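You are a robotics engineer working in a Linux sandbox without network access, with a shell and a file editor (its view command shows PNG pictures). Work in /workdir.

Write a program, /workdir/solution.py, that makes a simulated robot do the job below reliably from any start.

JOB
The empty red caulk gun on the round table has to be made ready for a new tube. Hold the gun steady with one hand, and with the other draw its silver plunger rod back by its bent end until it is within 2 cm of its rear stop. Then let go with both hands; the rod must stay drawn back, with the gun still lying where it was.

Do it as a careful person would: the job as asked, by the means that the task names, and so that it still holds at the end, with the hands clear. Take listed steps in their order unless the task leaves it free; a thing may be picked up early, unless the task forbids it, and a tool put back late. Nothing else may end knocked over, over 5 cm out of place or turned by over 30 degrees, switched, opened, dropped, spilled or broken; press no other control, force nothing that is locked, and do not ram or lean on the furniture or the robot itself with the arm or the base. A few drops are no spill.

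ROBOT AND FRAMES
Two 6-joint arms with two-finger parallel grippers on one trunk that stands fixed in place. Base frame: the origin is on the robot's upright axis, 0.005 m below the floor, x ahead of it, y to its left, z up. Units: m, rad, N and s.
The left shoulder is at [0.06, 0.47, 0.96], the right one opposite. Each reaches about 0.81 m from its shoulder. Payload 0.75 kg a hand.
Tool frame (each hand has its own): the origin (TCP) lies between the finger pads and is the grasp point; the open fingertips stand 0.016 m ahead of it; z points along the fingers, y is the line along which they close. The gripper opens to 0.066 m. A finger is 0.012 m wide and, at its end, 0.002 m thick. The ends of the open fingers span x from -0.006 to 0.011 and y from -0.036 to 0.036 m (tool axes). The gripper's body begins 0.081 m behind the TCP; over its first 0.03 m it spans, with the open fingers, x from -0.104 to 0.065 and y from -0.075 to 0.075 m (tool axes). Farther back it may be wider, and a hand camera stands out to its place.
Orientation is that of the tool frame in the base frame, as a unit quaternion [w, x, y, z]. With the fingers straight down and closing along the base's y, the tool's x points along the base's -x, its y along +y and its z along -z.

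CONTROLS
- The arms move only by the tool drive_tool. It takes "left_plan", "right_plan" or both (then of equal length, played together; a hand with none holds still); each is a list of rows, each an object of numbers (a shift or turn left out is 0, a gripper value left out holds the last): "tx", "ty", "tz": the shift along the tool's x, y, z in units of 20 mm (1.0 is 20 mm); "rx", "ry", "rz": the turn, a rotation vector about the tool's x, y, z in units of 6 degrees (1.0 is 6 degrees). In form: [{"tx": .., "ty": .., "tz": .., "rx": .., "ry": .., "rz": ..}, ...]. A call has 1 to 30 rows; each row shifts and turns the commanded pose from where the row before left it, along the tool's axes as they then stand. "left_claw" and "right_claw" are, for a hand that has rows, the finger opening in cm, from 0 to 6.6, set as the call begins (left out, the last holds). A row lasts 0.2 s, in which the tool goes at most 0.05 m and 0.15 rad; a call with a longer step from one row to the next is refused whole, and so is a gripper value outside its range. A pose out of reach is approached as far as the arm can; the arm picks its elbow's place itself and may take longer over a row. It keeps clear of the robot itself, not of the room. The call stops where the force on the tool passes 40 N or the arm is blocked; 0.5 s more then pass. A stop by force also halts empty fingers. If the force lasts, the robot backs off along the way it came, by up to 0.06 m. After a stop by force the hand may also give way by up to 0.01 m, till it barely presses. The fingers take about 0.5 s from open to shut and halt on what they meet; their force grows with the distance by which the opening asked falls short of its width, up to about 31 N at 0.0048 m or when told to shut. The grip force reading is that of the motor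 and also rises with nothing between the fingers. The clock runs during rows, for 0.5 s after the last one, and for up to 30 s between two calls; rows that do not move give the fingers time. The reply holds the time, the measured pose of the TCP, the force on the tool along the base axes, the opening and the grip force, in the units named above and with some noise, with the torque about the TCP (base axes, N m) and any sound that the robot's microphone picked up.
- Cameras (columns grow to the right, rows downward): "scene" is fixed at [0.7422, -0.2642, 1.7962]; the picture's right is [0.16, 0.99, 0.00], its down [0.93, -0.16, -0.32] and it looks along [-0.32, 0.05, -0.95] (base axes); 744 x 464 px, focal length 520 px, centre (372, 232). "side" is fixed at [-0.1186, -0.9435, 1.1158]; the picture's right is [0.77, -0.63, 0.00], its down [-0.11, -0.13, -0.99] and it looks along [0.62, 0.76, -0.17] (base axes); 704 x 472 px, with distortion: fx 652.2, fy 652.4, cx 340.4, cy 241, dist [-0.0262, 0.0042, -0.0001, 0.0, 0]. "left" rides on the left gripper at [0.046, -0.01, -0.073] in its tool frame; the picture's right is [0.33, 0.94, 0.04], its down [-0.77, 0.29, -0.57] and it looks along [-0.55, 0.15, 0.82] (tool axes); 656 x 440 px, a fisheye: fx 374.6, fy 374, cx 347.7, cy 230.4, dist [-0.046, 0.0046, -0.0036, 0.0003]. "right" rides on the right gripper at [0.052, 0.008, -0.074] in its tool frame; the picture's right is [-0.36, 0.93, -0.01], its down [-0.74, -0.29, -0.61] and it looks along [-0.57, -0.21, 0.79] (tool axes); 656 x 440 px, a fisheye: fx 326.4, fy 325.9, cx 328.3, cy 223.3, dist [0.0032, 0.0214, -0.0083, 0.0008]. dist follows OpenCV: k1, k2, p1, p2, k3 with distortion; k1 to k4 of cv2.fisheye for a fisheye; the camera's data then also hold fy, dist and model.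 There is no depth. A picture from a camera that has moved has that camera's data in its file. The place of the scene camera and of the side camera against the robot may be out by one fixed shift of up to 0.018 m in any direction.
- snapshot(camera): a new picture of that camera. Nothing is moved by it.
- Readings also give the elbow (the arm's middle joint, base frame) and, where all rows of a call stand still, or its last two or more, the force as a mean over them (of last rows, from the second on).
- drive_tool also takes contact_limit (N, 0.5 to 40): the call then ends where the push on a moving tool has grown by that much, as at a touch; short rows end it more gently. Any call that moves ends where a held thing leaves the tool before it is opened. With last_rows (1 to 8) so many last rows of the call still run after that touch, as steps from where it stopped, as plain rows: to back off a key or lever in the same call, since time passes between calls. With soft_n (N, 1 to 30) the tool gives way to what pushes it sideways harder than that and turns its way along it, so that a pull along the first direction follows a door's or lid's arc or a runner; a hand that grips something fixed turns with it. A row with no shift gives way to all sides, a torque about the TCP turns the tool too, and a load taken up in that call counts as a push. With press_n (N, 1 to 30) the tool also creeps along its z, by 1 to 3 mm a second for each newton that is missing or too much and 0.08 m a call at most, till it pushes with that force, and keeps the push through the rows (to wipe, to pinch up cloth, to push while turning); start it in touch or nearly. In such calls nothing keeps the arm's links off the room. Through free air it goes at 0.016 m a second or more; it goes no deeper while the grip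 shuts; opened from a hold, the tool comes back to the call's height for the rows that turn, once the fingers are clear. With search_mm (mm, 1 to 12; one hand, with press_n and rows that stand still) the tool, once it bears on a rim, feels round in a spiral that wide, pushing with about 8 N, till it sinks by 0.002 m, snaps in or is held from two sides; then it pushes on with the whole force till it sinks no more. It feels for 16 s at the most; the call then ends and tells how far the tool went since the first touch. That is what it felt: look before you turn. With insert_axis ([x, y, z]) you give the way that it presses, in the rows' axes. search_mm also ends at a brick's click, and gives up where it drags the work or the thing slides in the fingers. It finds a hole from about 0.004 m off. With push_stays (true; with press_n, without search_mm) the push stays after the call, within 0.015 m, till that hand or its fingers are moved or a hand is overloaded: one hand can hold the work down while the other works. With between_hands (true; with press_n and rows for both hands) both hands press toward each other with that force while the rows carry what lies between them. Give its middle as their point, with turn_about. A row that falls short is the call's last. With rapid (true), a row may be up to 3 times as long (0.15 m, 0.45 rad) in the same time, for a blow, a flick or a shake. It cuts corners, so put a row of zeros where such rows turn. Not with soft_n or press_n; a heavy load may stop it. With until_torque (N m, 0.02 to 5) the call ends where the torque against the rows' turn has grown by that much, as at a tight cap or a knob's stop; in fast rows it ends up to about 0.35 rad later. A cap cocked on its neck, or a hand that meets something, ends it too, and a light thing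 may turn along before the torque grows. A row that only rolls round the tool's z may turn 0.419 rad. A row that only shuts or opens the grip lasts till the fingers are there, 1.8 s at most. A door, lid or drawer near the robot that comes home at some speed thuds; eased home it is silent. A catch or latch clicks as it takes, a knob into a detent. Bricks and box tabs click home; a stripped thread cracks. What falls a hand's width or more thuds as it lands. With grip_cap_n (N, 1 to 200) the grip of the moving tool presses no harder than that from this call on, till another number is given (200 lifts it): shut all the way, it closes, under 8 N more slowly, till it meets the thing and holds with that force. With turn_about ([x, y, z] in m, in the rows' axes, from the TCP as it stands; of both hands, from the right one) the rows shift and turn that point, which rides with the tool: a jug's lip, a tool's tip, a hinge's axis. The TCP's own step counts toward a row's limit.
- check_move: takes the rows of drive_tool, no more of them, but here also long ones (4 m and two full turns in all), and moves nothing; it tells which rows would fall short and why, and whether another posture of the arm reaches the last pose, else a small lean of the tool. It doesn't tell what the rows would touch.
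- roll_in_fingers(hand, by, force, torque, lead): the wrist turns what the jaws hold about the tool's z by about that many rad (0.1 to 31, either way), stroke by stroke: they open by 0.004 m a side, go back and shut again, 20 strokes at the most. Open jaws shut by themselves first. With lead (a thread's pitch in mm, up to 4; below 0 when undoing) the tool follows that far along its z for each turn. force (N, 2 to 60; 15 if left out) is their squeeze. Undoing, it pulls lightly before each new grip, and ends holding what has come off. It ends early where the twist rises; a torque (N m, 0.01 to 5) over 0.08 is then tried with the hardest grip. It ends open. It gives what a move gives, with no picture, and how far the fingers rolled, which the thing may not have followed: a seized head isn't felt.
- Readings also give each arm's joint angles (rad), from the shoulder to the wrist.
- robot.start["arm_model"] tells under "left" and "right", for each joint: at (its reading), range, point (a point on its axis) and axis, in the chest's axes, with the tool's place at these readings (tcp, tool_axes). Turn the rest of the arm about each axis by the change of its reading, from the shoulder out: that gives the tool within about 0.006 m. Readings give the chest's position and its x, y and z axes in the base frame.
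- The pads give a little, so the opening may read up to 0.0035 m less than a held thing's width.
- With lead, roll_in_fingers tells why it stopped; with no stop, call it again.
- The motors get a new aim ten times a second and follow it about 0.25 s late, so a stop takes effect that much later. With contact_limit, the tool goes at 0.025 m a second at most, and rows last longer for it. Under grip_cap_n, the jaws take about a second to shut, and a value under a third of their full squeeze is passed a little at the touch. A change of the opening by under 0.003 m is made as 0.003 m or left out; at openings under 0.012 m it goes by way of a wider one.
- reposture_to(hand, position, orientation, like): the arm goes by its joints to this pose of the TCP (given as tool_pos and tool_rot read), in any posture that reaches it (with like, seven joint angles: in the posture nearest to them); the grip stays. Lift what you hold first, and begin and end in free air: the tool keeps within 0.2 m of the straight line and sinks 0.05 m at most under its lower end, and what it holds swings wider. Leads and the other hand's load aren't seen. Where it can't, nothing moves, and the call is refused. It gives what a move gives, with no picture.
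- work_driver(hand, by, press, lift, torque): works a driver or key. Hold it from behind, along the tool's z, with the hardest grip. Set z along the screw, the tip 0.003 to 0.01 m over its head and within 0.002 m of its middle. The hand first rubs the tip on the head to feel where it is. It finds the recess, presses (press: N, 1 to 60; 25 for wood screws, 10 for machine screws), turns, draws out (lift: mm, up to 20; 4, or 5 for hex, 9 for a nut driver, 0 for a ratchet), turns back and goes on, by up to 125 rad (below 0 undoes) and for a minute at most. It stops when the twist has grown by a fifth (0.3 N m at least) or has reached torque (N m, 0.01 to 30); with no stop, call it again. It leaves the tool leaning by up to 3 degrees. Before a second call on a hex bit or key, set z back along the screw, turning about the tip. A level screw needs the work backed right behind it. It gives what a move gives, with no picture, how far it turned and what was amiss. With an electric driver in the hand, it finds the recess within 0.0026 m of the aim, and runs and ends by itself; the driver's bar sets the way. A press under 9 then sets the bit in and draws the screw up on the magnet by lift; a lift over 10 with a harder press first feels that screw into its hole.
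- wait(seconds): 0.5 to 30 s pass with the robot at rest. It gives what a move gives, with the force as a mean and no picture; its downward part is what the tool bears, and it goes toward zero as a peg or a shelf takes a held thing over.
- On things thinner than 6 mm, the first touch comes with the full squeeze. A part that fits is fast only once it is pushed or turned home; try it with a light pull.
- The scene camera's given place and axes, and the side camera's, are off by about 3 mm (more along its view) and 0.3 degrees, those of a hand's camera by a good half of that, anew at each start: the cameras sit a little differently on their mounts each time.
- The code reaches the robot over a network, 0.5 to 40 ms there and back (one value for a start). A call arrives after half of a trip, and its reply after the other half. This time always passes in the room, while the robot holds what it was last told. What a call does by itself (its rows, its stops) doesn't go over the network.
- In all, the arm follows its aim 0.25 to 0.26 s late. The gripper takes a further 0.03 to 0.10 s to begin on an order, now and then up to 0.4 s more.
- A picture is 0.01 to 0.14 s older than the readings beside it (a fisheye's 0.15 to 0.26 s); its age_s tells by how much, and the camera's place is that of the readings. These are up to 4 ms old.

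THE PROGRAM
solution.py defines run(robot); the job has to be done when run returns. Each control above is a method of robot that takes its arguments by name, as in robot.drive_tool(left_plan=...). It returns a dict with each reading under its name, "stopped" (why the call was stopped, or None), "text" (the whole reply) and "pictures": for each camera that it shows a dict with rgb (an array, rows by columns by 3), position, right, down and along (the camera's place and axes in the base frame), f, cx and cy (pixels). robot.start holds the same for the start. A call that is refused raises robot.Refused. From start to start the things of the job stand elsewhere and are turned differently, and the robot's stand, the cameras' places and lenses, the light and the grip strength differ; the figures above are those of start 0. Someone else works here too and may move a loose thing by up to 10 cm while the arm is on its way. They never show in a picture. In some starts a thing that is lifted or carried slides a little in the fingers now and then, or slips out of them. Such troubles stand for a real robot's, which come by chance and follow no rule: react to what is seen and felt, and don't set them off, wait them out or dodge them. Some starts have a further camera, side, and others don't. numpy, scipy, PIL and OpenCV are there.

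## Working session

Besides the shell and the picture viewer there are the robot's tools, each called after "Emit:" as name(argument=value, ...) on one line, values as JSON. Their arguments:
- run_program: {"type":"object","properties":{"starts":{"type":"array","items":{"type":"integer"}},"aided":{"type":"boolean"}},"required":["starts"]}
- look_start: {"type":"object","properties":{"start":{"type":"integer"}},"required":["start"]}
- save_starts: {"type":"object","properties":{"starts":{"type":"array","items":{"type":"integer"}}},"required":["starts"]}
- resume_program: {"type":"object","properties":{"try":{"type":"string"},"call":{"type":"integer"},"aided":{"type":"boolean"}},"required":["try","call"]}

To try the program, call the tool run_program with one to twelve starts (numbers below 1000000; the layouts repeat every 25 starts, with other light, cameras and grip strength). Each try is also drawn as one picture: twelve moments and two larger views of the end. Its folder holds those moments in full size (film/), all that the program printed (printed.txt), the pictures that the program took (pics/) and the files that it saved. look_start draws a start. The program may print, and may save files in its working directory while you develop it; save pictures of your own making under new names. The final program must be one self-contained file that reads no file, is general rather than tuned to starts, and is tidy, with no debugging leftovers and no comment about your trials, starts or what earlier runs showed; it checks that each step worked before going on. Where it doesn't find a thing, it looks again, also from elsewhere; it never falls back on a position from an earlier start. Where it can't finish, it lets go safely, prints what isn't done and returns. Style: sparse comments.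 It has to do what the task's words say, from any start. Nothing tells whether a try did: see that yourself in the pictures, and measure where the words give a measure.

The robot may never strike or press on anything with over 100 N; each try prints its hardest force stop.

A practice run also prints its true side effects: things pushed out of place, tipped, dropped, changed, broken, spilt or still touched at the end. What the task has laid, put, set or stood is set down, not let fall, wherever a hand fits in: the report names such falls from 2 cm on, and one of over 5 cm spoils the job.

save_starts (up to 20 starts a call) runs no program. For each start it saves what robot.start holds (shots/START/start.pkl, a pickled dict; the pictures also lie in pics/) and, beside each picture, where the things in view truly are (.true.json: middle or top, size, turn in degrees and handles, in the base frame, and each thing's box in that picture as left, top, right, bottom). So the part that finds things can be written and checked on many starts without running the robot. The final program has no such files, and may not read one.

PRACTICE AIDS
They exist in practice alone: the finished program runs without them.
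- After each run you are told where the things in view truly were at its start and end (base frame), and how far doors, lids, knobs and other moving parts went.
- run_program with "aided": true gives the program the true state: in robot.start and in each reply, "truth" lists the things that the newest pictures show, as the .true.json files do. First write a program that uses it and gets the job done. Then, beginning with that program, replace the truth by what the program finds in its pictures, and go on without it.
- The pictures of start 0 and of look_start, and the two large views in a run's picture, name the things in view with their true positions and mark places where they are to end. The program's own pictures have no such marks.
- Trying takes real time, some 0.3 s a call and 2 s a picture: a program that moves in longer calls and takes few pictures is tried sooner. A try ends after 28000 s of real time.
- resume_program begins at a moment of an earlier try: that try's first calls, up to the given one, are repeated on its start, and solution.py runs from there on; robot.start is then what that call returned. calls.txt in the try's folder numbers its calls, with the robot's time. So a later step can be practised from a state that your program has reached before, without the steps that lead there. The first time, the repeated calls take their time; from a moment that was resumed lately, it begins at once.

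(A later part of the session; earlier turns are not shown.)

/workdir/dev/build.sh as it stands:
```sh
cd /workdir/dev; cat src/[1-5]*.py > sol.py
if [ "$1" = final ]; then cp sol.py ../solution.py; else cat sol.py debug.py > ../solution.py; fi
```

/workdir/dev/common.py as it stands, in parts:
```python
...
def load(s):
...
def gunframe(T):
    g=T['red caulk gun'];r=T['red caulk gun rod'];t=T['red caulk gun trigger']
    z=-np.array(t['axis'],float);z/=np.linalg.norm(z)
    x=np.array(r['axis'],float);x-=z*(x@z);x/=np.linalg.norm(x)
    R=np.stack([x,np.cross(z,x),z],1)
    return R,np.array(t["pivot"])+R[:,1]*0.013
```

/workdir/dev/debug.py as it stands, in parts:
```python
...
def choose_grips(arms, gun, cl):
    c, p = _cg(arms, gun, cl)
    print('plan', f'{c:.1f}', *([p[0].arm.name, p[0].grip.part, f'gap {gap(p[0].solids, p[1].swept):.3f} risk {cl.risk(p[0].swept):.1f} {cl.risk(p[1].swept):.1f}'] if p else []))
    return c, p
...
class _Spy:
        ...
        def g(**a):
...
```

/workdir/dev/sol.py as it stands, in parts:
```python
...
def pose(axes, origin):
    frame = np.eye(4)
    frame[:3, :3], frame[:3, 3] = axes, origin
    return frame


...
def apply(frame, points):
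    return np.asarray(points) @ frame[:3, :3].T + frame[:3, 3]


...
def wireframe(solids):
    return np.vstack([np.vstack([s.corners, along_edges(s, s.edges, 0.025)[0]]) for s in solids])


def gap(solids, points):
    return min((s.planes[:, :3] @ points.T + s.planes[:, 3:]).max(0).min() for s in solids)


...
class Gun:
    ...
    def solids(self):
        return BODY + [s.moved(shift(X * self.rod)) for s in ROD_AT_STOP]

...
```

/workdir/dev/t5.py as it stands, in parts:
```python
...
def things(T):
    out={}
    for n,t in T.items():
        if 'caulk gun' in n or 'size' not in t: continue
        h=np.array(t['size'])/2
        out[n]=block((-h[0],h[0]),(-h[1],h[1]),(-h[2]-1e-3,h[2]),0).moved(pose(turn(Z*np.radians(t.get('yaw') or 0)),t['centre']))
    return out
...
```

```bash
cd /workdir/dev && sed -i 's/p\[0\].grip.part, f/p[0].grip.part.name, f/' debug.py && sh build.sh && cat ../runs/010_start59/log.txt | cut -c1-190
```

```text
1 l 17 [0.3192, 0.355, 1.0394] F [12 -6  4] [-4 -1 -4] w 0.066 0.066 
2 r 4 [0.3194, -0.3513, 1.041] F [ 2  0 -9] [12 -5  5] w 0.066 0.066 
   TRUE [0.52, -0.188, 0.765] yaw 26.0 tilt 0 rod 0.12
3  fit m 0.82 rod 0.1200 [ 0.4235 -0.1925  0.7759] [-1.3  0.1 26. ] len 990
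plan 9.2 left Part(name='rear disc', thickness=0.005, opening=0.03, play=0.007) gap 0.031 risk 0.0 0.0
4 l 19 [0.408, -0.1171, 0.9688] F [-1  2  4] [ 2  0 -8] w 0.066 0.066  left hand out of reach, approached as far as the arm can: row 18 (row 18: the arm is stretched; short by 0.01 m and 0.0
SETBACK the left arm fell short
5 l 20 [0.3197, 0.3552, 1.0347] F [12 -6  3] [ 2  0 -9] w 0.066 0.066 
6  fit m 0.81 rod 0.1200 [ 0.4236 -0.1924  0.7753] [-1.7  0.1 26. ] len 985
plan 8.5 left Part(name='rear disc', thickness=0.005, opening=0.03, play=0.007) gap 0.026 risk 0.0 0.1
plan inf
plan 8.9 left Part(name='rear disc', thickness=0.005, opening=0.03, play=0.007) gap 0.040 risk 0.0 0.1
plan 9.2 left Part(name='rear disc', thickness=0.005, opening=0.03, play=0.007) gap 0.021 risk 0.0 0.0
7 r 17 [0.4207, -0.2546, 0.9574] F [-11  -8  -1] [12 -6  3] w 0.066 0.066 
8 r 5 [0.4166, -0.2531, 0.9018] F [2 1 6] [12 -6  3] w 0.066 0.066 
9  fit m 0.71 rod 0.1208 [ 0.4169 -0.1892  0.7692] [-0.7  0.7 29.2] len 1161
10 r 8 [0.4186, -0.2577, 0.8515] F [3 3 5] [12 -6  3] w 0.066 0.066 
11  fit m 0.69 rod 0.1208 [ 0.4141 -0.1893  0.768 ] [-1.1 -1.3 29.1] len 1268
   miss [ 0.1 -5.6 -1.8] [-2.  -0.2 -0.7] 
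12 r 6 [0.4151, -0.2633, 0.8194] F [2 2 5] [12 -5  2] w 0.066 0.066 
13  fit m 0.65 rod 0.1208 [ 0.4113 -0.1884  0.7685] [-1.1 -1.  29.2] len 1297
   miss [ 1.2 -2.2  1.4] [ 0.3 -0.1  0.6] 
14 r 4 [0.4148, -0.2656, 0.7987] F [3 3 6] [11 -6  3] w 0.048 0.066 
15  fit m 0.73 rod 0.1208 [ 0.4102 -0.1885  0.767 ] [-1.9  0.7 29.1] len 1106
   miss [ 0.7 -1.5 -0.2] [ 1.6 -1.3  0.2] 
16 r 4 [0.4162, -0.2676, 0.7777] F [-10  -7   5] [12 -7  3] w 0.048 0.066 
17  fit m 0.75 rod 0.1208 [ 0.4092 -0.1885  0.7669] [-1.7 -0.1 29.2] len 1197
   miss [-0.1 -3.  -1.9] [-0.4  0.1 -0.4] 
18 r 5 [0.4175, -0.2675, 0.7776] F [-12  -8   3] [12 -6  2] w 0.0197 0.066 
19 r 7 [0.4183, -0.2471, 0.7779] F [-12 -10   2] [11 -6  2] w 0.0197 0.066 
20 r 5 [0.4176, -0.2459, 0.7784] F [-11 -10   3] [11 -6  4] w 0.0357 0.066 
21 r 8 [0.4177, -0.2456, 0.819] F [-2 -1 -9] [12 -6  3] w 0.0357 0.066 
22 r 5 [0.4174, -0.2444, 0.9298] F [ 0 -1 -9] [12 -6  2] w 0.0357 0.066 
23 r 17 [0.3179, -0.354, 1.0411] F [11  6  3] [11 -6  3] w 0.0657 0.066 
   TRUE [0.525, -0.169, 0.765] yaw 25.0 tilt 0 rod 0.12
24  fit m 0.81 rod 0.1200 [ 0.4292 -0.1723  0.7761] [-0.6  0.2 25.4] len 984
plan 7.8 left Part(name='rear disc', thickness=0.005, opening=0.03, play=0.007) gap 0.033 risk 0.0 0.0
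25 l 19 [0.4132, -0.1052, 0.9593] F [-14  22  -4] [11  6  4] w 0.066 0.0657 
26 l 5 [0.4122, -0.0963, 0.8999] F [ 18 -30   0] [12  6  3] w 0.066 0.0657 
27  fit m 0.81 rod 0.1199 [ 0.4171 -0.1777  0.7672] [-1.8 -5.2 21.6] len 1779
28 l 9 [0.4049, -0.1168, 0.856] F [ 13 -22  -4] [11  6  3] w 0.066 0.0657 
29  fit m 0.81 rod 0.1199 [ 0.4108 -0.18    0.7665] [-1.6 -6.  21.2] len 1974
   miss [-0.1  8.8 -1.4] [-0.  -0.1 -1.1] 
30 l 6 [0.4049, -0.1354, 0.8341] F [0 1 5] [11  6  4] w 0.066 0.0657 
31  fit m 0.76 rod 0.1200 [ 0.4078 -0.1796  0.7661] [-1.7 -5.9 21.3] len 2060
   miss [-6.7  4.  -2.6] [-0.2 -0.4  0.4] 
32 l 5 [0.4089, -0.1497, 0.8148] F [-12  20   6] [12  6  3] w 0.03 0.0657 
33  fit m 0.73 rod 0.1204 [ 0.4056 -0.1796  0.7662] [-1.9 -6.2 21.3] len 2048
   miss [-6.   3.5 -0.3] [ 0.1 -0.4 -0.3] 
34 l 2 [0.4039, -0.1447, 0.802] F [ 16 -21  -9] [11  6  3] w 0.03 0.0657 
35  fit m 0.67 rod 0.1207 [ 0.4039 -0.1796  0.766 ] [-3.1 -6.1 21.1] len 1930
   miss [6.5 0.8 3.4] [-0.2  1.8 -0.2] 
36 l 2 [0.4028, -0.1467, 0.8026] F [ 15 -21 -10] [11  6  3] w 0.03 0.0657 
37  fit m 0.60 rod 0.1212 [ 0.4043 -0.1794  0.7664] [-3.9 -6.2 21.1] len 1935
   miss [ 4.6 -1.3  4.5] [ 0.   0.6 -0.1] 
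38 l 4 [0.4112, -0.1623, 0.7977] F [-12  15   9] [12  6  2] w 0.03 0.0657 
39  fit m 0.62 rod 0.1214 [ 0.4048 -0.1786  0.7654] [-4.5 -6.3 21.6] len 2027
   miss [-3.5 -0.  -0.6] [ 0.7 -1.6  0.3] GAVE [-1.  0.  0.] [-0.  4.  0.]
40 l 5 [0.4117, -0.1623, 0.7974] F [-12  18   8] [11  6  3] w 0.0056 0.0657 
   TRUE [0.524, -0.171, 0.765] yaw 25.0 tilt 0 rod 0.12
41  fit m 0.59 rod 0.1212 [ 0.403  -0.1791  0.7654] [-4.2 -6.3 21. ] len 2088
42  fit m 0.75 rod 0.1201 [ 0.4276 -0.1729  0.7773] [-0.6  0.6 24.9] len 934
43 r 17 [0.3922, -0.2731, 0.9443] F [-13  -4   0] [-13  17   7] w 0.0657 0.0056 
44 r 5 [0.3864, -0.2733, 0.8836] F [4 0 5] [-12  17   8] w 0.0657 0.0056 
45  fit m 0.85 rod 0.1222 [ 0.4194 -0.1757  0.7636] [-1.7  1.  26.4] len 766
46 r 8 [0.3729, -0.257, 0.8342] F [4 0 5] [-13  16   8] w 0.0657 0.0056 
47  fit m 0.75 rod 0.1227 [ 0.4168 -0.1736  0.7654] [-1.6  0.7 26.9] len 900
   miss [-1.4  2.8  0. ] [-0.1 -0.5  0.4] 
48 r 5 [0.3619, -0.2455, 0.809] F [4 1 5] [-13  16   8] w 0.0657 0.0056 
49  fit m 0.72 rod 0.1230 [ 0.4154 -0.1743  0.769 ] [-1.7  0.1 26.7] len 911
   miss [-2.   3.1  1.9] [ 0.7 -0.7  0. ] 
50 r 4 [0.3534, -0.2356, 0.7916] F [5 0 6] [-13  17   8] w 0.0317 0.0056 
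51  fit m 0.68 rod 0.1218 [ 0.4144 -0.1724  0.767 ] [-2.1 -0.3 26.4] len 1004
   miss [-0.7  2.1 -3. ] [ 0.7  0.3 -0.3] 
52 r 5 [0.3441, -0.2246, 0.7704] F [4 1 5] [-12  16   9] w 0.0317 0.0056 
53  fit m 0.56 rod 0.1218 [ 0.4125 -0.1696  0.7651] [-2.5  0.  26.6] len 1042
   miss [-1.6  1.  -2.2] [-0.3  0.1 -0.2] 
54 r 5 [0.3436, -0.2246, 0.7701] F [6 1 4] [-11  17   8] w 0.005 0.0056 
55 r 7 [0.3175, -0.2376, 0.7709] F [ 14   6 -12] [-11  14   7] w 0.005 0.0056 
   TRUE [0.52, -0.174, 0.765] yaw 24.0 tilt 0 rod 0.0955
56  fit m 0.58 rod 0.0942 [ 0.3987 -0.1814  0.7657] [-3.8 -6.4 20.9] len 1883
57 r 8 [0.2916, -0.2501, 0.7714] F [ 14   6 -12] [-10  13   8] w 0.005 0.0056 
   TRUE [0.52, -0.174, 0.765] yaw 24.0 tilt 0 rod 0.0671
58  fit m 0.57 rod 0.0628 [ 0.3989 -0.1819  0.7657] [-2.7 -6.2 20.6] len 1889
59 r 8 [0.2648, -0.2631, 0.7714] F [ 13   5 -12] [-12  13   5] w 0.005 0.0056 
   TRUE [0.52, -0.174, 0.765] yaw 25.0 tilt 0 rod 0.0379
60  fit m 0.58 rod 0.0351 [ 0.3986 -0.1791  0.7668] [-1.9 -6.1 19.9] len 1813
61 r 8 [0.2375, -0.2754, 0.7706] F [12  5 -9] [-12  13   6] w 0.005 0.0056 
   TRUE [0.519, -0.175, 0.765] yaw 24.0 tilt 0 rod 0.0088
62  fit m 0.64 rod 0.0027 [ 0.3985 -0.1815  0.7654] [-2.5 -6.2 20.4] len 1706
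63 r 5 [0.2355, -0.2761, 0.7706] F [ 10   4 -10] [-11  12   7] w 0.0229 0.0056 
64 r 8 [0.2492, -0.2781, 0.8093] F [ -3   0 -12] [-11  12   7] w 0.0229 0.0056 
65 r 5 [0.249, -0.2787, 0.9184] F [ -1   0 -10] [-11  12   6] w 0.0229 0.0056 
66 r 17 [0.3189, -0.3522, 1.0399] F [ 2  2 -5] [-11  12   7] w 0.0657 0.0056 
67 l 5 [0.4093, -0.1645, 0.798] F [-11  12   7] [ 3  2 -6] w 0.0126 0.0657 
68 l 8 [0.4052, -0.1628, 0.8276] F [ 15 -21 -10] [ 2  2 -6] w 0.0126 0.0657 
69 l 5 [0.4054, -0.1621, 0.9412] F [ 0  0 -8] [ 4  2 -5] w 0.0126 0.0657 
70 l 21 [0.3175, 0.3555, 1.0426] F [12 -5  3] [ 3  2 -5] w 0.0657 0.0657 
71  fit m 0.81 rod 0.0100 [ 0.4232 -0.1758  0.7763] [-1.7  0.2 24.2] len 984
72 r 16 [0.4189, -0.2439, 0.9592] F [-14 -10  -3] [12 -5  3] w 0.0657 0.0657 
73 r 5 [0.417, -0.2484, 0.903] F [3 2 6] [13 -6  3] w 0.0657 0.0657 
74  fit m 0.65 rod 0.0098 [ 0.4171 -0.1734  0.7691] [-1.7 -1.9 26.6] len 1339
75 r 8 [0.4132, -0.2488, 0.8525] F [3 2 6] [12 -6  3] w 0.0657 0.0657 
76  fit m 0.65 rod 0.0097 [ 0.4137 -0.1722  0.7682] [-1.6 -2.5 26.7] len 1455
   miss [ 1.3 -3.6 -2. ] [-0.7  0.2  0.4] 
77 r 6 [0.4125, -0.2505, 0.8205] F [2 4 4] [12 -5  4] w 0.0657 0.0657 
78  fit m 0.67 rod 0.0096 [ 0.4119 -0.1718  0.7673] [-1.3 -2.4 26.7] len 1479
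   miss [ 0.8 -2.8 -1.1] [0.2 0.2 0.2] 
79 r 5 [0.4111, -0.2518, 0.7967] F [3 3 6] [12 -6  4] w 0.0477 0.0657 
80  fit m 0.68 rod 0.0098 [ 0.41   -0.1714  0.7673] [-1.4 -1.7 27. ] len 1225
   miss [ 0.5 -1.1  0.2] [ 0.8 -0.4  0.4] 
81 r 4 [0.4127, -0.2521, 0.7759] F [-9 -5  6] [12 -6  3] w 0.0477 0.0657 
82  fit m 0.72 rod 0.0098 [ 0.4085 -0.1712  0.7671] [-1.6 -0.5 27.1] len 1205
   miss [-0.2 -3.1  0. ] [ 1.4 -0.8  0.6] 
83 r 5 [0.4132, -0.2522, 0.7755] F [-8 -5  4] [12 -4  3] w 0.0197 0.0657 
84 r 5 [0.411, -0.2665, 0.7758] F [13 10 -6] [12 -6  3] w 0.0197 0.0657 
85 r 5 [0.4123, -0.2686, 0.7756] F [12  8 -7] [12 -5  3] w 0.0357 0.0657 
86 r 8 [0.4112, -0.2685, 0.817] F [ -2  -1 -10] [12 -5  3] w 0.0357 0.0657 
87 r 5 [0.4112, -0.268, 0.9286] F [ -2   0 -10] [12 -5  2] w 0.0357 0.0657 
88 r 17 [0.3194, -0.3546, 1.0409] F [12  5  4] [13 -5  2] w 0.0657 0.0657 
   TRUE [0.519, -0.188, 0.765] yaw 25.0 tilt 0 rod 0.0088
89  fit m 0.80 rod 0.0100 [ 0.423  -0.189   0.7755] [-2.7  0.1 24.7] len 983
done 0.01
```

View /workdir/runs/010_start59/film.png

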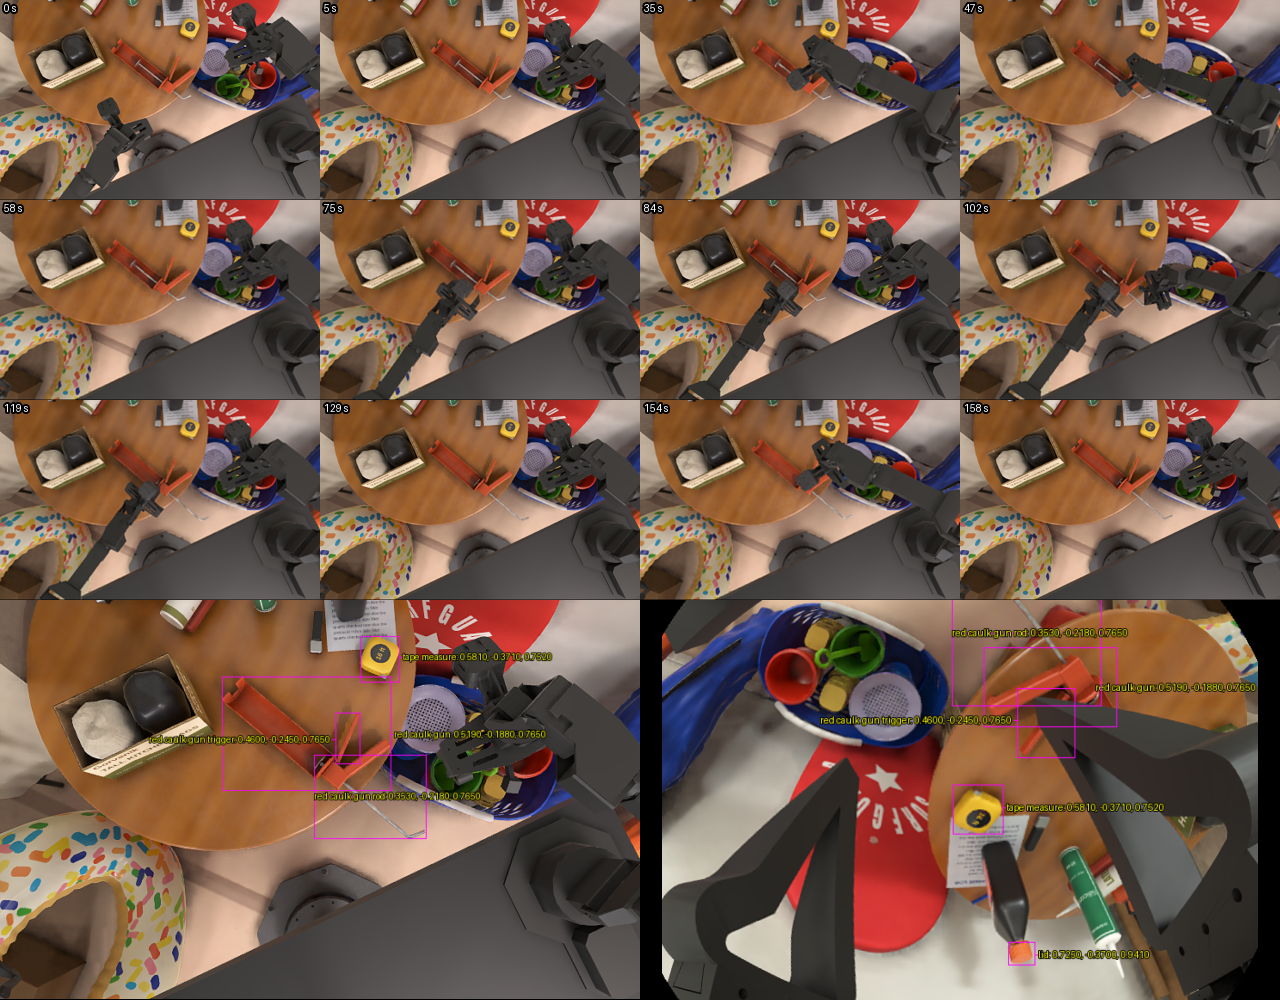

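Emit:
run_program(starts=[51,54,56,60,68,69,71,72,73], aided=true)

```text
start 51: the program ran to its end; ended at 72 s after 50 calls; force stops 0; side effects: none; picture: runs/011_start51/film.png
truly, at the start (base frame, m): red caulk gun middle [0.526, -0.086, 0.759], turned -35.0 degrees; red caulk gun rod middle [0.507, -0.021, 0.759], slid to 0.12 (shut 0.0, open 0.16); red caulk gun trigger middle [0.447, -0.064, 0.759], turned to -0.0 degrees (shut 0.0, open 24.0); rag bundle middle [0.666, 0.168, 0.813]; tape measure middle [0.6, -0.347, 0.747], turned -50.0 degrees; rag box middle [0.677, 0.12, 0.795], turned -90.0 degrees; trash bag roll middle [0.682, 0.07, 0.808], turned -90.0 degrees; lid middle [0.744, -0.347, 0.953], turned -12.0 degrees; chuck key middle [0.703, -0.261, 0.737], turned 150.0 degrees; motor oil bottle middle [0.744, -0.347, 0.845], turned -12.0 degrees
truly, at the end (base frame, m): red caulk gun middle [0.525, -0.082, 0.759], turned -35.0 degrees; red caulk gun rod middle [0.412, 0.047, 0.759], slid to 0.0063 (shut 0.0, open 0.16); tape measure middle [0.6, -0.347, 0.747], turned -50.0 degrees; red caulk gun trigger middle [0.446, -0.06, 0.759], turned to -0.0 degrees (shut 0.0, open 24.0); lid middle [0.744, -0.347, 0.953], turned -12.0 degrees
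truly, parts that move: red caulk gun rod slides from 0 (shut) to 160 (open) mm: 120 at the start, 6.3 to 122.3 on the way, 6.3 at the end; red caulk gun trigger turns from 0 (shut) to 24 (open) degrees: -0 at the start, -0 to -0 on the way, -0 at the end
plan 3.4 right handle gap 0.030 risk 0.0 0.0
done 0.006

start 54: the program ran to its end; ended at 75 s after 48 calls; force stops 0; side effects: none; picture: runs/011_start54/film.png
truly, at the start (base frame, m): red caulk gun middle [0.511, 0.012, 0.757], turned -35.0 degrees; red caulk gun rod middle [0.492, 0.076, 0.763], slid to 0.12 (shut 0.0, open 0.16); red caulk gun trigger middle [0.433, 0.034, 0.75], turned to -0.0 degrees (shut 0.0, open 24.0); rag bundle middle [0.64, 0.261, 0.817]; trash bag roll middle [0.676, 0.168, 0.812], turned -78.0 degrees; rag box middle [0.661, 0.217, 0.799], turned -78.0 degrees
truly, at the end (base frame, m): red caulk gun middle [0.511, 0.013, 0.757], turned -35.0 degrees; red caulk gun rod middle [0.396, 0.144, 0.76], slid to 0.0034 (shut 0.0, open 0.16); rag bundle middle [0.64, 0.261, 0.817]; red caulk gun trigger middle [0.433, 0.035, 0.75], turned to -0.0 degrees (shut 0.0, open 24.0); rag box middle [0.661, 0.217, 0.799], turned -78.0 degrees
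truly, parts that move: red caulk gun rod slides from 0 (shut) to 160 (open) mm: 120 at the start, 3.4 to 120 on the way, 3.4 at the end; red caulk gun trigger turns from 0 (shut) to 24 (open) degrees: -0 at the start, -0 to -0 on the way, -0 at the end
plan 2.9 right handle gap 0.034 risk 0.0 0.0
done 0.006

start 56: the program ran to its end; ended at 65 s after 46 calls; force stops 0; side effects: none; picture: runs/011_start56/film.png
truly, at the start (base frame, m): red caulk gun middle [0.506, -0.156, 0.744], turned -49.0 degrees; red caulk gun rod middle [0.503, -0.089, 0.751], slid to 0.12 (shut 0.0, open 0.16); red caulk gun trigger middle [0.436, -0.115, 0.738], turned to -0.0 degrees (shut 0.0, open 24.0); rag bundle middle [0.688, 0.124, 0.804]; rag box middle [0.7, 0.077, 0.783], turned -88.0 degrees; trash bag roll middle [0.706, 0.029, 0.796], turned -87.0 degrees; tape measure middle [0.643, -0.393, 0.739], turned -48.0 degrees; lid middle [0.787, -0.388, 0.942], turned -10.0 degrees; chuck key middle [0.743, -0.303, 0.729], turned 152.0 degrees
truly, at the end (base frame, m): red caulk gun middle [0.506, -0.156, 0.744], turned -50.0 degrees; red caulk gun rod middle [0.428, -0.001, 0.748], slid to 0.0033 (shut 0.0, open 0.16); red caulk gun trigger middle [0.436, -0.115, 0.738], turned to -0.0 degrees (shut 0.0, open 24.0); tape measure middle [0.643, -0.393, 0.739], turned -48.0 degrees
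truly, parts that move: red caulk gun rod slides from 0 (shut) to 160 (open) mm: 120 at the start, 3.3 to 120 on the way, 3.3 at the end; red caulk gun trigger turns from 0 (shut) to 24 (open) degrees: -0 at the start, -0 to -0 on the way, -0 at the end
plan 3.6 right handle gap 0.024 risk 0.0 0.0
done 0.002

start 60: the program ran to its end; ended at 71 s after 48 calls; force stops 0; side effects: none; picture: runs/011_start60/film.png
truly, at the start (base frame, m): red caulk gun middle [0.565, -0.091, 0.758], turned 39.0 degrees; red caulk gun rod middle [0.498, -0.092, 0.758], slid to 0.12 (shut 0.0, open 0.16); red caulk gun trigger middle [0.523, -0.161, 0.758], turned to -0.0 degrees (shut 0.0, open 24.0); tape measure middle [0.658, -0.265, 0.746], turned -41.0 degrees; lid middle [0.8, -0.242, 0.944], turned -3.0 degrees
truly, at the end (base frame, m): red caulk gun middle [0.563, -0.095, 0.758], turned 40.0 degrees; red caulk gun rod middle [0.41, -0.169, 0.758], slid to 0.0083 (shut 0.0, open 0.16); red caulk gun trigger middle [0.521, -0.166, 0.758], turned to -0.0 degrees (shut 0.0, open 24.0); rag bundle middle [0.639, 0.254, 0.811]
truly, parts that move: red caulk gun rod slides from 0 (shut) to 160 (open) mm: 120 at the start, 7 to 120 on the way, 8.3 at the end; red caulk gun trigger turns from 0 (shut) to 24 (open) degrees: -0 at the start, -0 to -0 on the way, -0 at the end
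plan 4.1 left rear disc gap 0.035 risk 0.0 0.0
done 0.01

start 68: the program ran to its end; ended at 75 s after 48 calls; force stops 0; side effects: none; picture: runs/011_start68/film.png
truly, at the start (base frame, m): red caulk gun middle [0.534, -0.022, 0.757], turned -44.0 degrees; red caulk gun rod middle [0.526, 0.045, 0.757], slid to 0.12 (shut 0.0, open 0.16); rag bundle middle [0.611, 0.265, 0.811]; red caulk gun trigger middle [0.46, 0.013, 0.757], turned to -0.0 degrees (shut 0.0, open 24.0); trash bag roll middle [0.646, 0.172, 0.806], turned -79.0 degrees; rag box middle [0.631, 0.22, 0.792], turned -79.0 degrees; tape measure middle [0.648, -0.253, 0.745], turned -39.0 degrees
truly, at the end (base frame, m): red caulk gun middle [0.534, -0.02, 0.757], turned -44.0 degrees; red caulk gun rod middle [0.443, 0.128, 0.757], slid to 0.0045 (shut 0.0, open 0.16); rag bundle middle [0.611, 0.265, 0.811]; rag box middle [0.631, 0.22, 0.792], turned -79.0 degrees; trash bag roll middle [0.646, 0.172, 0.806], turned -79.0 degrees
truly, parts that move: red caulk gun rod slides from 0 (shut) to 160 (open) mm: 120 at the start, 4.5 to 121.5 on the way, 4.5 at the end; red caulk gun trigger turns from 0 (shut) to 24 (open) degrees: -0 at the start, -0 to -0 on the way, -0 at the end
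plan 3.0 right handle gap 0.031 risk 0.0 0.0
done 0.004

start 69: the program ran to its end; ended at 66 s after 48 calls; force stops 0; side effects: none; picture: runs/011_start69/film.png
truly, at the start (base frame, m): red caulk gun middle [0.564, 0.011, 0.767], turned 130.0 degrees; red caulk gun rod middle [0.566, -0.056, 0.767], slid to 0.12 (shut 0.0, open 0.16); red caulk gun trigger middle [0.635, -0.031, 0.767], turned to -0.0 degrees (shut 0.0, open 24.0); trash bag roll middle [0.698, 0.143, 0.817], turned -85.0 degrees; rag bundle middle [0.672, 0.24, 0.82]; tape measure middle [0.655, -0.279, 0.754], turned -45.0 degrees; rag box middle [0.688, 0.193, 0.804], turned -85.0 degrees
truly, at the end (base frame, m): red caulk gun middle [0.564, 0.011, 0.767], turned 130.0 degrees; red caulk gun rod middle [0.64, -0.146, 0.767], slid to 0.004 (shut 0.0, open 0.16); rag bundle middle [0.672, 0.24, 0.82]
truly, parts that move: red caulk gun rod slides from 0 (shut) to 160 (open) mm: 120 at the start, 4 to 120.3 on the way, 4 at the end; red caulk gun trigger turns from 0 (shut) to 24 (open) degrees: -0 at the start, -0 to -0 on the way, -0 at the end
plan 14.1 left front plate gap 0.142 risk 0.0 2.5
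done 0.006

start 71: the program ran to its end; ended at 66 s after 46 calls; force stops 0; side effects: none; picture: runs/011_start71/film.png
truly, at the start (base frame, m): red caulk gun middle [0.58, -0.021, 0.761], turned 72.0 degrees; red caulk gun rod middle [0.524, -0.058, 0.761], slid to 0.12 (shut 0.0, open 0.16); red caulk gun trigger middle [0.582, -0.103, 0.761], turned to -0.0 degrees (shut 0.0, open 24.0); tape measure middle [0.692, -0.195, 0.748], turned -38.0 degrees; lid middle [0.833, -0.167, 0.944], turned 0.0 degrees; motor oil bottle middle [0.833, -0.167, 0.841], turned 0.0 degrees
truly, at the end (base frame, m): red caulk gun middle [0.58, -0.024, 0.761], turned 72.0 degrees; red caulk gun rod middle [0.488, -0.176, 0.761], slid to 0.0003 (shut 0.0, open 0.16); rag bundle middle [0.656, 0.323, 0.814]
truly, parts that move: red caulk gun rod slides from 0 (shut) to 160 (open) mm: 120 at the start, 0.3 to 123.2 on the way, 0.3 at the end; red caulk gun trigger turns from 0 (shut) to 24 (open) degrees: -0 at the start, -0 to -0 on the way, -0 at the end
plan 3.6 left front plate gap 0.194 risk 0.5 0.0
done 0.0

start 72: the program ran to its end; ended at 71 s after 46 calls; force stops 0; side effects: none; picture: runs/011_start72/film.png
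truly, at the start (base frame, m): red caulk gun middle [0.513, -0.142, 0.752], turned 39.0 degrees; red caulk gun rod middle [0.446, -0.143, 0.752], slid to 0.12 (shut 0.0, open 0.16); red caulk gun trigger middle [0.47, -0.212, 0.752], turned to -0.0 degrees (shut 0.0, open 24.0); tape measure middle [0.609, -0.293, 0.742], turned -41.0 degrees; lid middle [0.751, -0.271, 0.93], turned -3.0 degrees; trash bag roll middle [0.623, 0.137, 0.793], turned -81.0 degrees; rag box middle [0.612, 0.18, 0.781], turned -81.0 degrees; rag bundle middle [0.597, 0.227, 0.805]; motor oil bottle middle [0.751, -0.271, 0.83], turned -3.0 degrees; chuck key middle [0.697, -0.192, 0.73], turned 159.0 degrees
truly, at the end (base frame, m): red caulk gun middle [0.511, -0.144, 0.752], turned 39.0 degrees; red caulk gun rod middle [0.357, -0.214, 0.752], slid to 0.0089 (shut 0.0, open 0.16); red caulk gun trigger middle [0.468, -0.214, 0.752], turned to -0.0 degrees (shut 0.0, open 24.0); rag bundle middle [0.597, 0.227, 0.805]; tape measure middle [0.609, -0.293, 0.742], turned -41.0 degrees; rag box middle [0.612, 0.18, 0.781], turned -81.0 degrees; trash bag roll middle [0.623, 0.137, 0.793], turned -81.0 degrees
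truly, parts that move: red caulk gun rod slides from 0 (shut) to 160 (open) mm: 120 at the start, 5.4 to 120.8 on the way, 8.9 at the end; red caulk gun trigger turns from 0 (shut) to 24 (open) degrees: -0 at the start, -0 to -0 on the way, -0 at the end
plan 6.1 left rear disc gap 0.037 risk 0.0 0.0
done 0.006

start 73: the program ran to its end; ended at 66 s after 48 calls; force stops 0; side effects: tape yellow was pushed out of place; picture: runs/011_start73/film.png
truly, at the start (base frame, m): red caulk gun middle [0.506, -0.09, 0.759], turned 108.0 degrees; red caulk gun rod middle [0.483, -0.153, 0.759], slid to 0.12 (shut 0.0, open 0.16); tape measure middle [0.604, -0.346, 0.748], turned -49.0 degrees; lid middle [0.748, -0.344, 0.93], turned -11.0 degrees; red caulk gun trigger middle [0.556, -0.155, 0.759], turned to -0.0 degrees (shut 0.0, open 24.0); motor oil bottle middle [0.748, -0.344, 0.833], turned -11.0 degrees; chuck key middle [0.705, -0.259, 0.737], turned 151.0 degrees; service leaflet middle [0.732, -0.364, 0.73], its own corners [[0.664, -0.263, 0.73], [0.614, -0.394, 0.73], [0.801, -0.465, 0.73], [0.851, -0.334, 0.729]], 100% lying open
truly, at the end (base frame, m): red caulk gun middle [0.505, -0.096, 0.759], turned 108.0 degrees; red caulk gun rod middle [0.516, -0.268, 0.759], slid to 0.0052 (shut 0.0, open 0.16); red caulk gun trigger middle [0.554, -0.161, 0.759], turned to -0.0 degrees (shut 0.0, open 24.0); tape measure middle [0.611, -0.348, 0.748], turned 2.0 degrees; lid middle [0.748, -0.344, 0.93], turned -11.0 degrees
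truly, parts that move: red caulk gun rod slides from 0 (shut) to 160 (open) mm: 120 at the start, 5.2 to 122.6 on the way, 5.2 at the end; red caulk gun trigger turns from 0 (shut) to 24 (open) degrees: -0 at the start, -0 to -0 on the way, -0 at the end
plan 5.7 left front plate gap 0.181 risk 0.0 1.1
done 0.004
```

View /workdir/runs/011_start73/film.png

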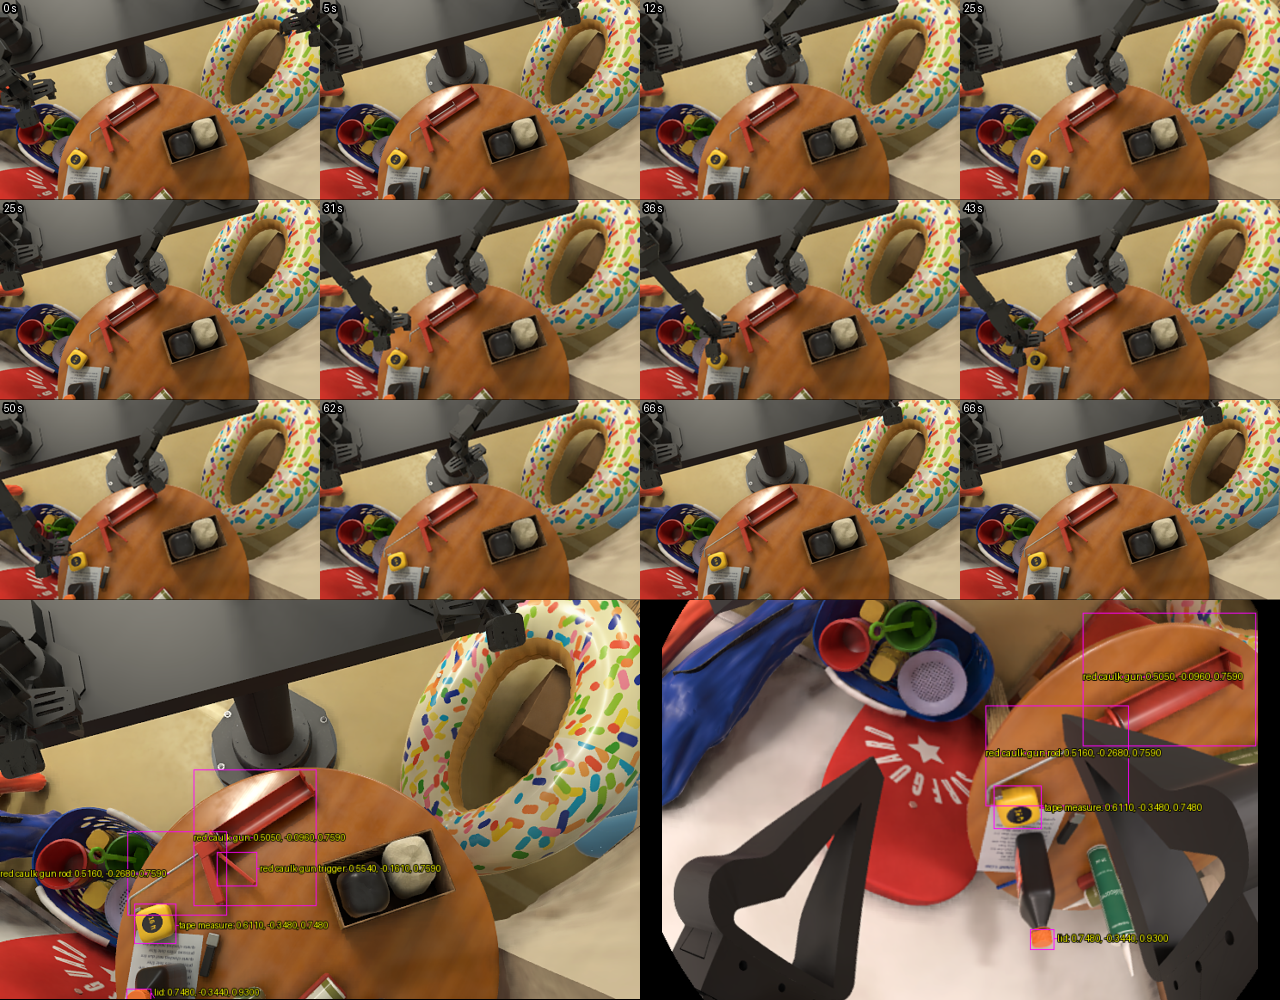

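```bash
cd /workdir/runs/011_start73 && cut -c1-170 log.txt | tail -45; ls . film pics | head -120 | tr '\n' ' '; cat /workdir/dev/t5.py /workdir/dev/common.py
```

```text
16  fit m 0.82 rod 0.1155 [ 0.5039 -0.1899  0.7665] [  1.8   1.2 111.3] len 775
   miss [ 0.5 -0.9  4. ] [ 0.3 -0.3  0.4] 
17 l 5 [0.3976, 0.0315, 0.7759] F [-3  6 -3] [13  5  4] w 0.0036 0.066 
   TRUE [0.507, -0.092, 0.76] yaw 108.0 tilt 0 rod 0.12
18  fit m 0.75 rod 0.1160 [ 0.5065 -0.1907  0.7636] [  0.6   0.7 111.5] len 613
19  fit m 0.71 rod 0.1200 [ 0.4838 -0.1885  0.7495] [ -1.7   0.1 108.4] len 813
20 r 9 [0.4939, -0.2836, 0.9237] F [-15  -6   0] [-2  5 -1] w 0.066 0.0036 
21 r 5 [0.4911, -0.2846, 0.867] F [4 1 6] [-2  5 -2] w 0.066 0.0036 
22  fit m 0.76 rod 0.1215 [ 0.4885 -0.2013  0.7586] [  1.2   0.5 108.5] len 803
23 r 6 [0.5135, -0.2869, 0.8365] F [-16  -5   1] [-3  6 -2] w 0.066 0.0036 
24  fit m 0.77 rod 0.1218 [ 0.4904 -0.2015  0.7591] [  1.3   0.2 108.7] len 879
   miss [ 0.8  1.2 -0.9] [ 0.3 -0.4 -0.1] 
25 r 5 [0.52, -0.2848, 0.8067] F [-14  -5   4] [-3  6 -3] w 0.066 0.0036 
26  fit m 0.74 rod 0.1222 [ 0.4903 -0.201   0.7598] [  1.8  -0.9 108.6] len 982
   miss [ 0.5 -0.5 -1.3] [ 0.8 -1.1 -0.5] 
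27 r 5 [0.5249, -0.282, 0.7818] F [-14  -6   5] [-2  6 -2] w 0.032 0.0036 
28  fit m 0.73 rod 0.1218 [ 0.4908 -0.2002  0.7592] [  1.7  -1.  108.6] len 1146
   miss [ 1.3 -1.5  0.3] [ 0.6  0.1 -0.3] 
29 r 4 [0.5294, -0.2771, 0.7607] F [-15  -6   6] [-3  6 -3] w 0.032 0.0036 
30  fit m 0.70 rod 0.1215 [ 0.4917 -0.1994  0.7585] [  1.6  -0.6 108.5] len 1083
   miss [ 2.3 -0.   0. ] [-0.4  0.5  0.2] 
31 r 5 [0.5299, -0.2766, 0.7606] F [-12  -5   4] [ 4 -7  0] w 0.0034 0.0036 
32 r 8 [0.5378, -0.3004, 0.7603] F [5 5 2] [  8 -13  -1] w 0.0034 0.0036 
   TRUE [0.505, -0.095, 0.76] yaw 108.0 tilt 0 rod 0.0984
33  fit m 0.79 rod 0.0919 [ 0.5089 -0.1911  0.7602] [  1.8   0.5 111.3] len 568
34 r 8 [0.5468, -0.3314, 0.7598] F [-13   0   6] [  7 -12  -2] w 0.0031 0.0036 
   TRUE [0.504, -0.096, 0.76] yaw 108.0 tilt 1 rod 0.0661
35  fit m 0.92 rod 0.0625 [ 0.5094 -0.1909  0.759 ] [  0.9   0.3 111.3] len 483
36 r 8 [0.5562, -0.3608, 0.7598] F [-18   1   4] [  7 -13  -2] w 0.0031 0.0036 
   TRUE [0.504, -0.096, 0.76] yaw 108.0 tilt 0 rod 0.0349
37  fit m 0.94 rod 0.0327 [ 0.5028 -0.1949  0.7644] [  0.5   0.7 111.1] len 489
38 r 8 [0.5656, -0.3888, 0.7598] F [-6  2  4] [  7 -12  -2] w 0.0031 0.0036 
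   TRUE [0.504, -0.096, 0.76] yaw 108.0 tilt 0 rod 0.0052
39  fit m 0.94 rod 0.0030 [ 0.5025 -0.1951  0.7651] [  0.6   0.9 111. ] len 489
40 r 5 [0.5656, -0.389, 0.7598] F [4 0 2] [  7 -12  -2] w 0.0211 0.0036 
41 r 8 [0.5611, -0.3987, 0.797] F [17  2 -7] [  8 -12  -2] w 0.0213 0.0036 
42 r 5 [0.5603, -0.4007, 0.9059] F [-2  1 -9] [  7 -12  -2] w 0.0213 0.0036 
43 r 12 [0.3177, -0.3551, 1.0426] F [13  4  4] [  7 -11  -2] w 0.0658 0.0036 
44 l 5 [0.3958, 0.0291, 0.7766] F [-2  3 -8] [13  4  3] w 0.0198 0.0658 
45 l 8 [0.3959, 0.0298, 0.8123] F [  0   0 -10] [12  4  4] w 0.0198 0.0658 
46 l 5 [0.3962, 0.0316, 0.9237] F [ 0 -1 -8] [12  4  4] w 0.0198 0.0658 
47 l 15 [0.3172, 0.3539, 1.0406] F [13 -8  4] [12  5  3] w 0.066 0.0658 
   TRUE [0.505, -0.096, 0.759] yaw 108.0 tilt 0 rod 0.0052
48  fit m 0.75 rod 0.0040 [ 0.481  -0.1919  0.7491] [  1.5  -0.1 107.6] len 898
done 0.004
.: calls.txt clutter003.jpg clutter048.jpg film film.png fit003.jpg fit003.pkl fit006.jpg fit006.pkl fit008.jpg fit008.pkl fit010.jpg fit010.pkl fit012.jpg fit012.pkl fit014.jpg fit014.pkl fit016.jpg fit016.pkl fit018.jpg fit018.pkl fit019.jpg fit019.pkl fit022.jpg fit022.pkl fit024.jpg fit024.pkl fit026.jpg fit026.pkl fit028.jpg fit028.pkl fit030.jpg fit030.pkl fit033.jpg fit033.pkl fit035.jpg fit035.pkl fit037.jpg fit037.pkl fit039.jpg fit039.pkl fit048.jpg fit048.pkl log.txt moves.pkl pics printed.txt solution.py start.pkl  film: 00_0s.png 01_5s.png 02_12s.png 03_25s.png 04_25s.png 05_31s.png 06_36s.png 07_43s.png 08_50s.png 09_62s.png 10_66s.png 11_66s.png  pics: 000_left.json 000_left.png 000_right.json 000_right.png 000_scene.json 000_scene.png 000_side.json 000_side.png 003_scene.json 003_scene.png 007_left.json 007_left.png 009_left.json 009_left.png 012_left.json 012_left.png 014_left.json 014_left.png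 016_left.json 016_left.png 018_left.json 018_left.png 021_left.json 021_left.png 022_scene.json 022_scene.png 025_right.json 025_right.png 028_right.json 028_right.png 030_right.json 030_right.png 032_right.json 032_right.png 035_right.json 035_right.png 038_left.json 038_left.png 041_left.json 041_left.png 043_left.json 043_left.png 045_left.json 045_left.png 057_scene.json 057_scene.png from common import *
from sol import *
import time,sys,types
np.set_printoptions(precision=2,suppress=True,linewidth=250)
def things(T):
    out={}
    for n,t in T.items():
        if 'caulk gun' in n or 'size' not in t: continue
        h=np.array(t['size'])/2
        out[n]=block((-h[0],h[0]),(-h[1],h[1]),(-h[2]-1e-3,h[2]),0).moved(pose(turn(Z*np.radians(t.get('yaw') or 0)),t['centre']))
    return out
def path(o,g):
    m=o.arm.model
    P=[pose(np.diag([-1.,1,-1]),m.shoulder*[1,.75,1]+[.26,0,.08]),shift(.06*Z)@o.tools[2]]
    try: Q=[m.forward(q) for q in np.linspace(*[m.solve_near(p) for p in P],12)]
    except Setback: print('no way in');Q=[]
    return np.vstack([apply(p,hand_points(0.066)) for p in Q]+[o.swept])
if __name__=='__main__':
  for s in eval(sys.argv[1]):
    st,T=load(s);g=Gun(pose(*gunframe(T)),.12);t=time.time()
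    r=types.SimpleNamespace(start=st);arms=[Arm(r,h,st) for h in('left','right')]
    ge=Gun(*pickle.load(open('guns.pkl','rb'))[s]);cl=Clutter(Picture(st['pictures']['scene']),ge);c,pair=choose_grips(arms,ge,cl);E=shift(apply(ge.frame,.1*X)-apply(g.frame,.1*X))
    if not pair: print(s,'none');continue
    h,p=pair;O=things({**(load(s+25)[1] if s<15 else load(s%25)[1]),**T});O={n:b.moved(E) for n,b in O.items()}
    near=[min([(round(gap([b],path(o,g)),3),n) for n,b in O.items()]+[(9,'')]) for o in pair]
    print(s,f'{c:.1f}',h.arm.name[0],h.grip.part,f'{h.cost:.1f}',h.grip.frame[:3,2],h.arm.model.solve(h.tools[0])[[1,4]],'|',f'{p.cost:.1f}',p.grip.frame[:3,2],p.arm.model.solve(p.tools[-2])[[1,4]],f'gap {gap(h.solids,p.swept):.3f} slab {gap([SHOULDER_PLATE],p.swept):.3f}',*[f'{a:.3f} {n[:6]} r{cl.risk(o.swept):.1f}' for (a,n),o in zip(near,pair)])
import pickle, json, glob, os, numpy as np, cv2
def load(s):
    st=pickle.load(open(f'/workdir/shots/{s}/start.pkl','rb'))
    T={}
    for f in sorted(glob.glob(f'/workdir/shots/{s}/pics/*.true.json')):
        for t in json.load(open(f))['things']:
            T.setdefault(t['name'],t)
    for t in json.load(open(f'/workdir/shots/{s}/pics/000_scene.true.json'))['things']:
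        T[t['name']]=t
    return st,T
def grid(ims,n):
    h=max(i.shape[0] for i in ims); w=max(i.shape[1] for i in ims)
    r=(len(ims)+n-1)//n
    out=np.zeros((r*h,n*w,3),np.uint8)
    for k,i in enumerate(ims):
        out[k//n*h:k//n*h+i.shape[0],k%n*w:k%n*w+i.shape[1]]=i
    return out
def save(name,rgb): cv2.imwrite(name,np.ascontiguousarray(rgb[...,::-1]))
def project(p,P):
    P=np.asarray(P,float)
    d=P-np.asarray(p['position'])
    x=d@np.asarray(p['right']);y=d@np.asarray(p['down']);z=d@np.asarray(p['along'])
    k=p.get('dist');m=p.get('model')
    if m=='fisheye':
        r=np.hypot(x,y)+1e-12;t=np.arctan2(r,z);t2=t*t
        s=t*(1+t2*(k[0]+t2*(k[1]+t2*(k[2]+t2*k[3]))))/r
        a,b=x*s,y*s
    else:
        a,b=x/z,y/z
        if k is not None:
            r2=a*a+b*b;s=1+r2*(k[0]+r2*(k[1]+r2*k[4]))
            a,b=a*s+2*k[2]*a*b+k[3]*(r2+2*a*a),b*s+k[2]*(r2+2*b*b)+2*k[3]*a*b
    return np.stack([p['cx']+p['f']*a,p['cy']+p.get('fy',p['f'])*b],-1)
def gunframe(T):
    g=T['red caulk gun'];r=T['red caulk gun rod'];t=T['red caulk gun trigger']
    z=-np.array(t['axis'],float);z/=np.linalg.norm(z)
    x=np.array(r['axis'],float);x-=z*(x@z);x/=np.linalg.norm(x)
    R=np.stack([x,np.cross(z,x),z],1)
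    return R,np.array(t["pivot"])+R[:,1]*0.013
```

```bash
cd /workdir/dev && cat > t11.py <<'E'
from t5 import *
s=23
st,T=load(s);g=Gun(pose(*gunframe(T)),.12)
print({k:v for k,v in T['tape measure'].items()})
O=things(T);b=O['tape measure']
for rod in np.arange(0.12,-.001,-.01):
    pts=apply(g.frame,wireframe(replace(g,rod=rod).solids()[-3:]))
    print(round(rod,3),round(gap([b],pts),4))
print(g.frame, b.corners)
E
python t11.py; cd ../runs/011_start73; python -c "
import cv2,numpy as np
a=[cv2.imread(f) for f in ['film/06_36s.png','film/07_43s.png','film/08_50s.png','film/09_62s.png']]
print(a[0].shape)
h,w=a[0].shape[:2]
c=[cv2.resize(i[int(h*.45):,:int(w*.5)],None,fx=1.6,fy=1.6) for i in a]
top=np.vstack([np.hstack(c[:2]),np.hstack(c[2:])])
cl=cv2.imread('clutter003.jpg');f=cv2.imread('fit030.jpg')
bot=np.zeros((440,top.shape[1],3),np.uint8);bot[:400,:400]=cl;bot[:,400:400+min(656,top.shape[1]-400)]=f[:,:top.shape[1]-400]
cv2.imwrite('/workdir/dev/v73.png',np.vstack([top,bot]))"
```

```text
{'name': 'tape measure', 'centre': [0.604, -0.346, 0.748], 'size': [0.074, 0.069, 0.038], 'yaw': -49.0, 'tilt': 0, 'foot_top_z': [0.729, 0.767], 'box': [293, 354, 341, 409]}
0.12 0.0495
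0.11 0.0403
0.1 0.031
0.09 0.0218
0.08 0.0126
0.07 0.0034
0.06 -0.0058
0.05 -0.0108
0.04 -0.0097
0.03 -0.0064
0.02 -0.0025
0.01 0.0014
0.0 0.0053
[[-0.31 -0.95 -0.    0.49]
 [ 0.95 -0.31 -0.   -0.19]
 [ 0.   -0.    1.    0.76]
 [ 0.    0.    0.    1.  ]] [[ 0.55 -0.34  0.73]
 [ 0.55 -0.34  0.77]
 [ 0.61 -0.3   0.73]
 [ 0.61 -0.3   0.77]
 [ 0.6  -0.4   0.73]
 [ 0.6  -0.4   0.77]
 [ 0.65 -0.35  0.73]
 [ 0.65 -0.35  0.77]]
(400, 640, 3)
```

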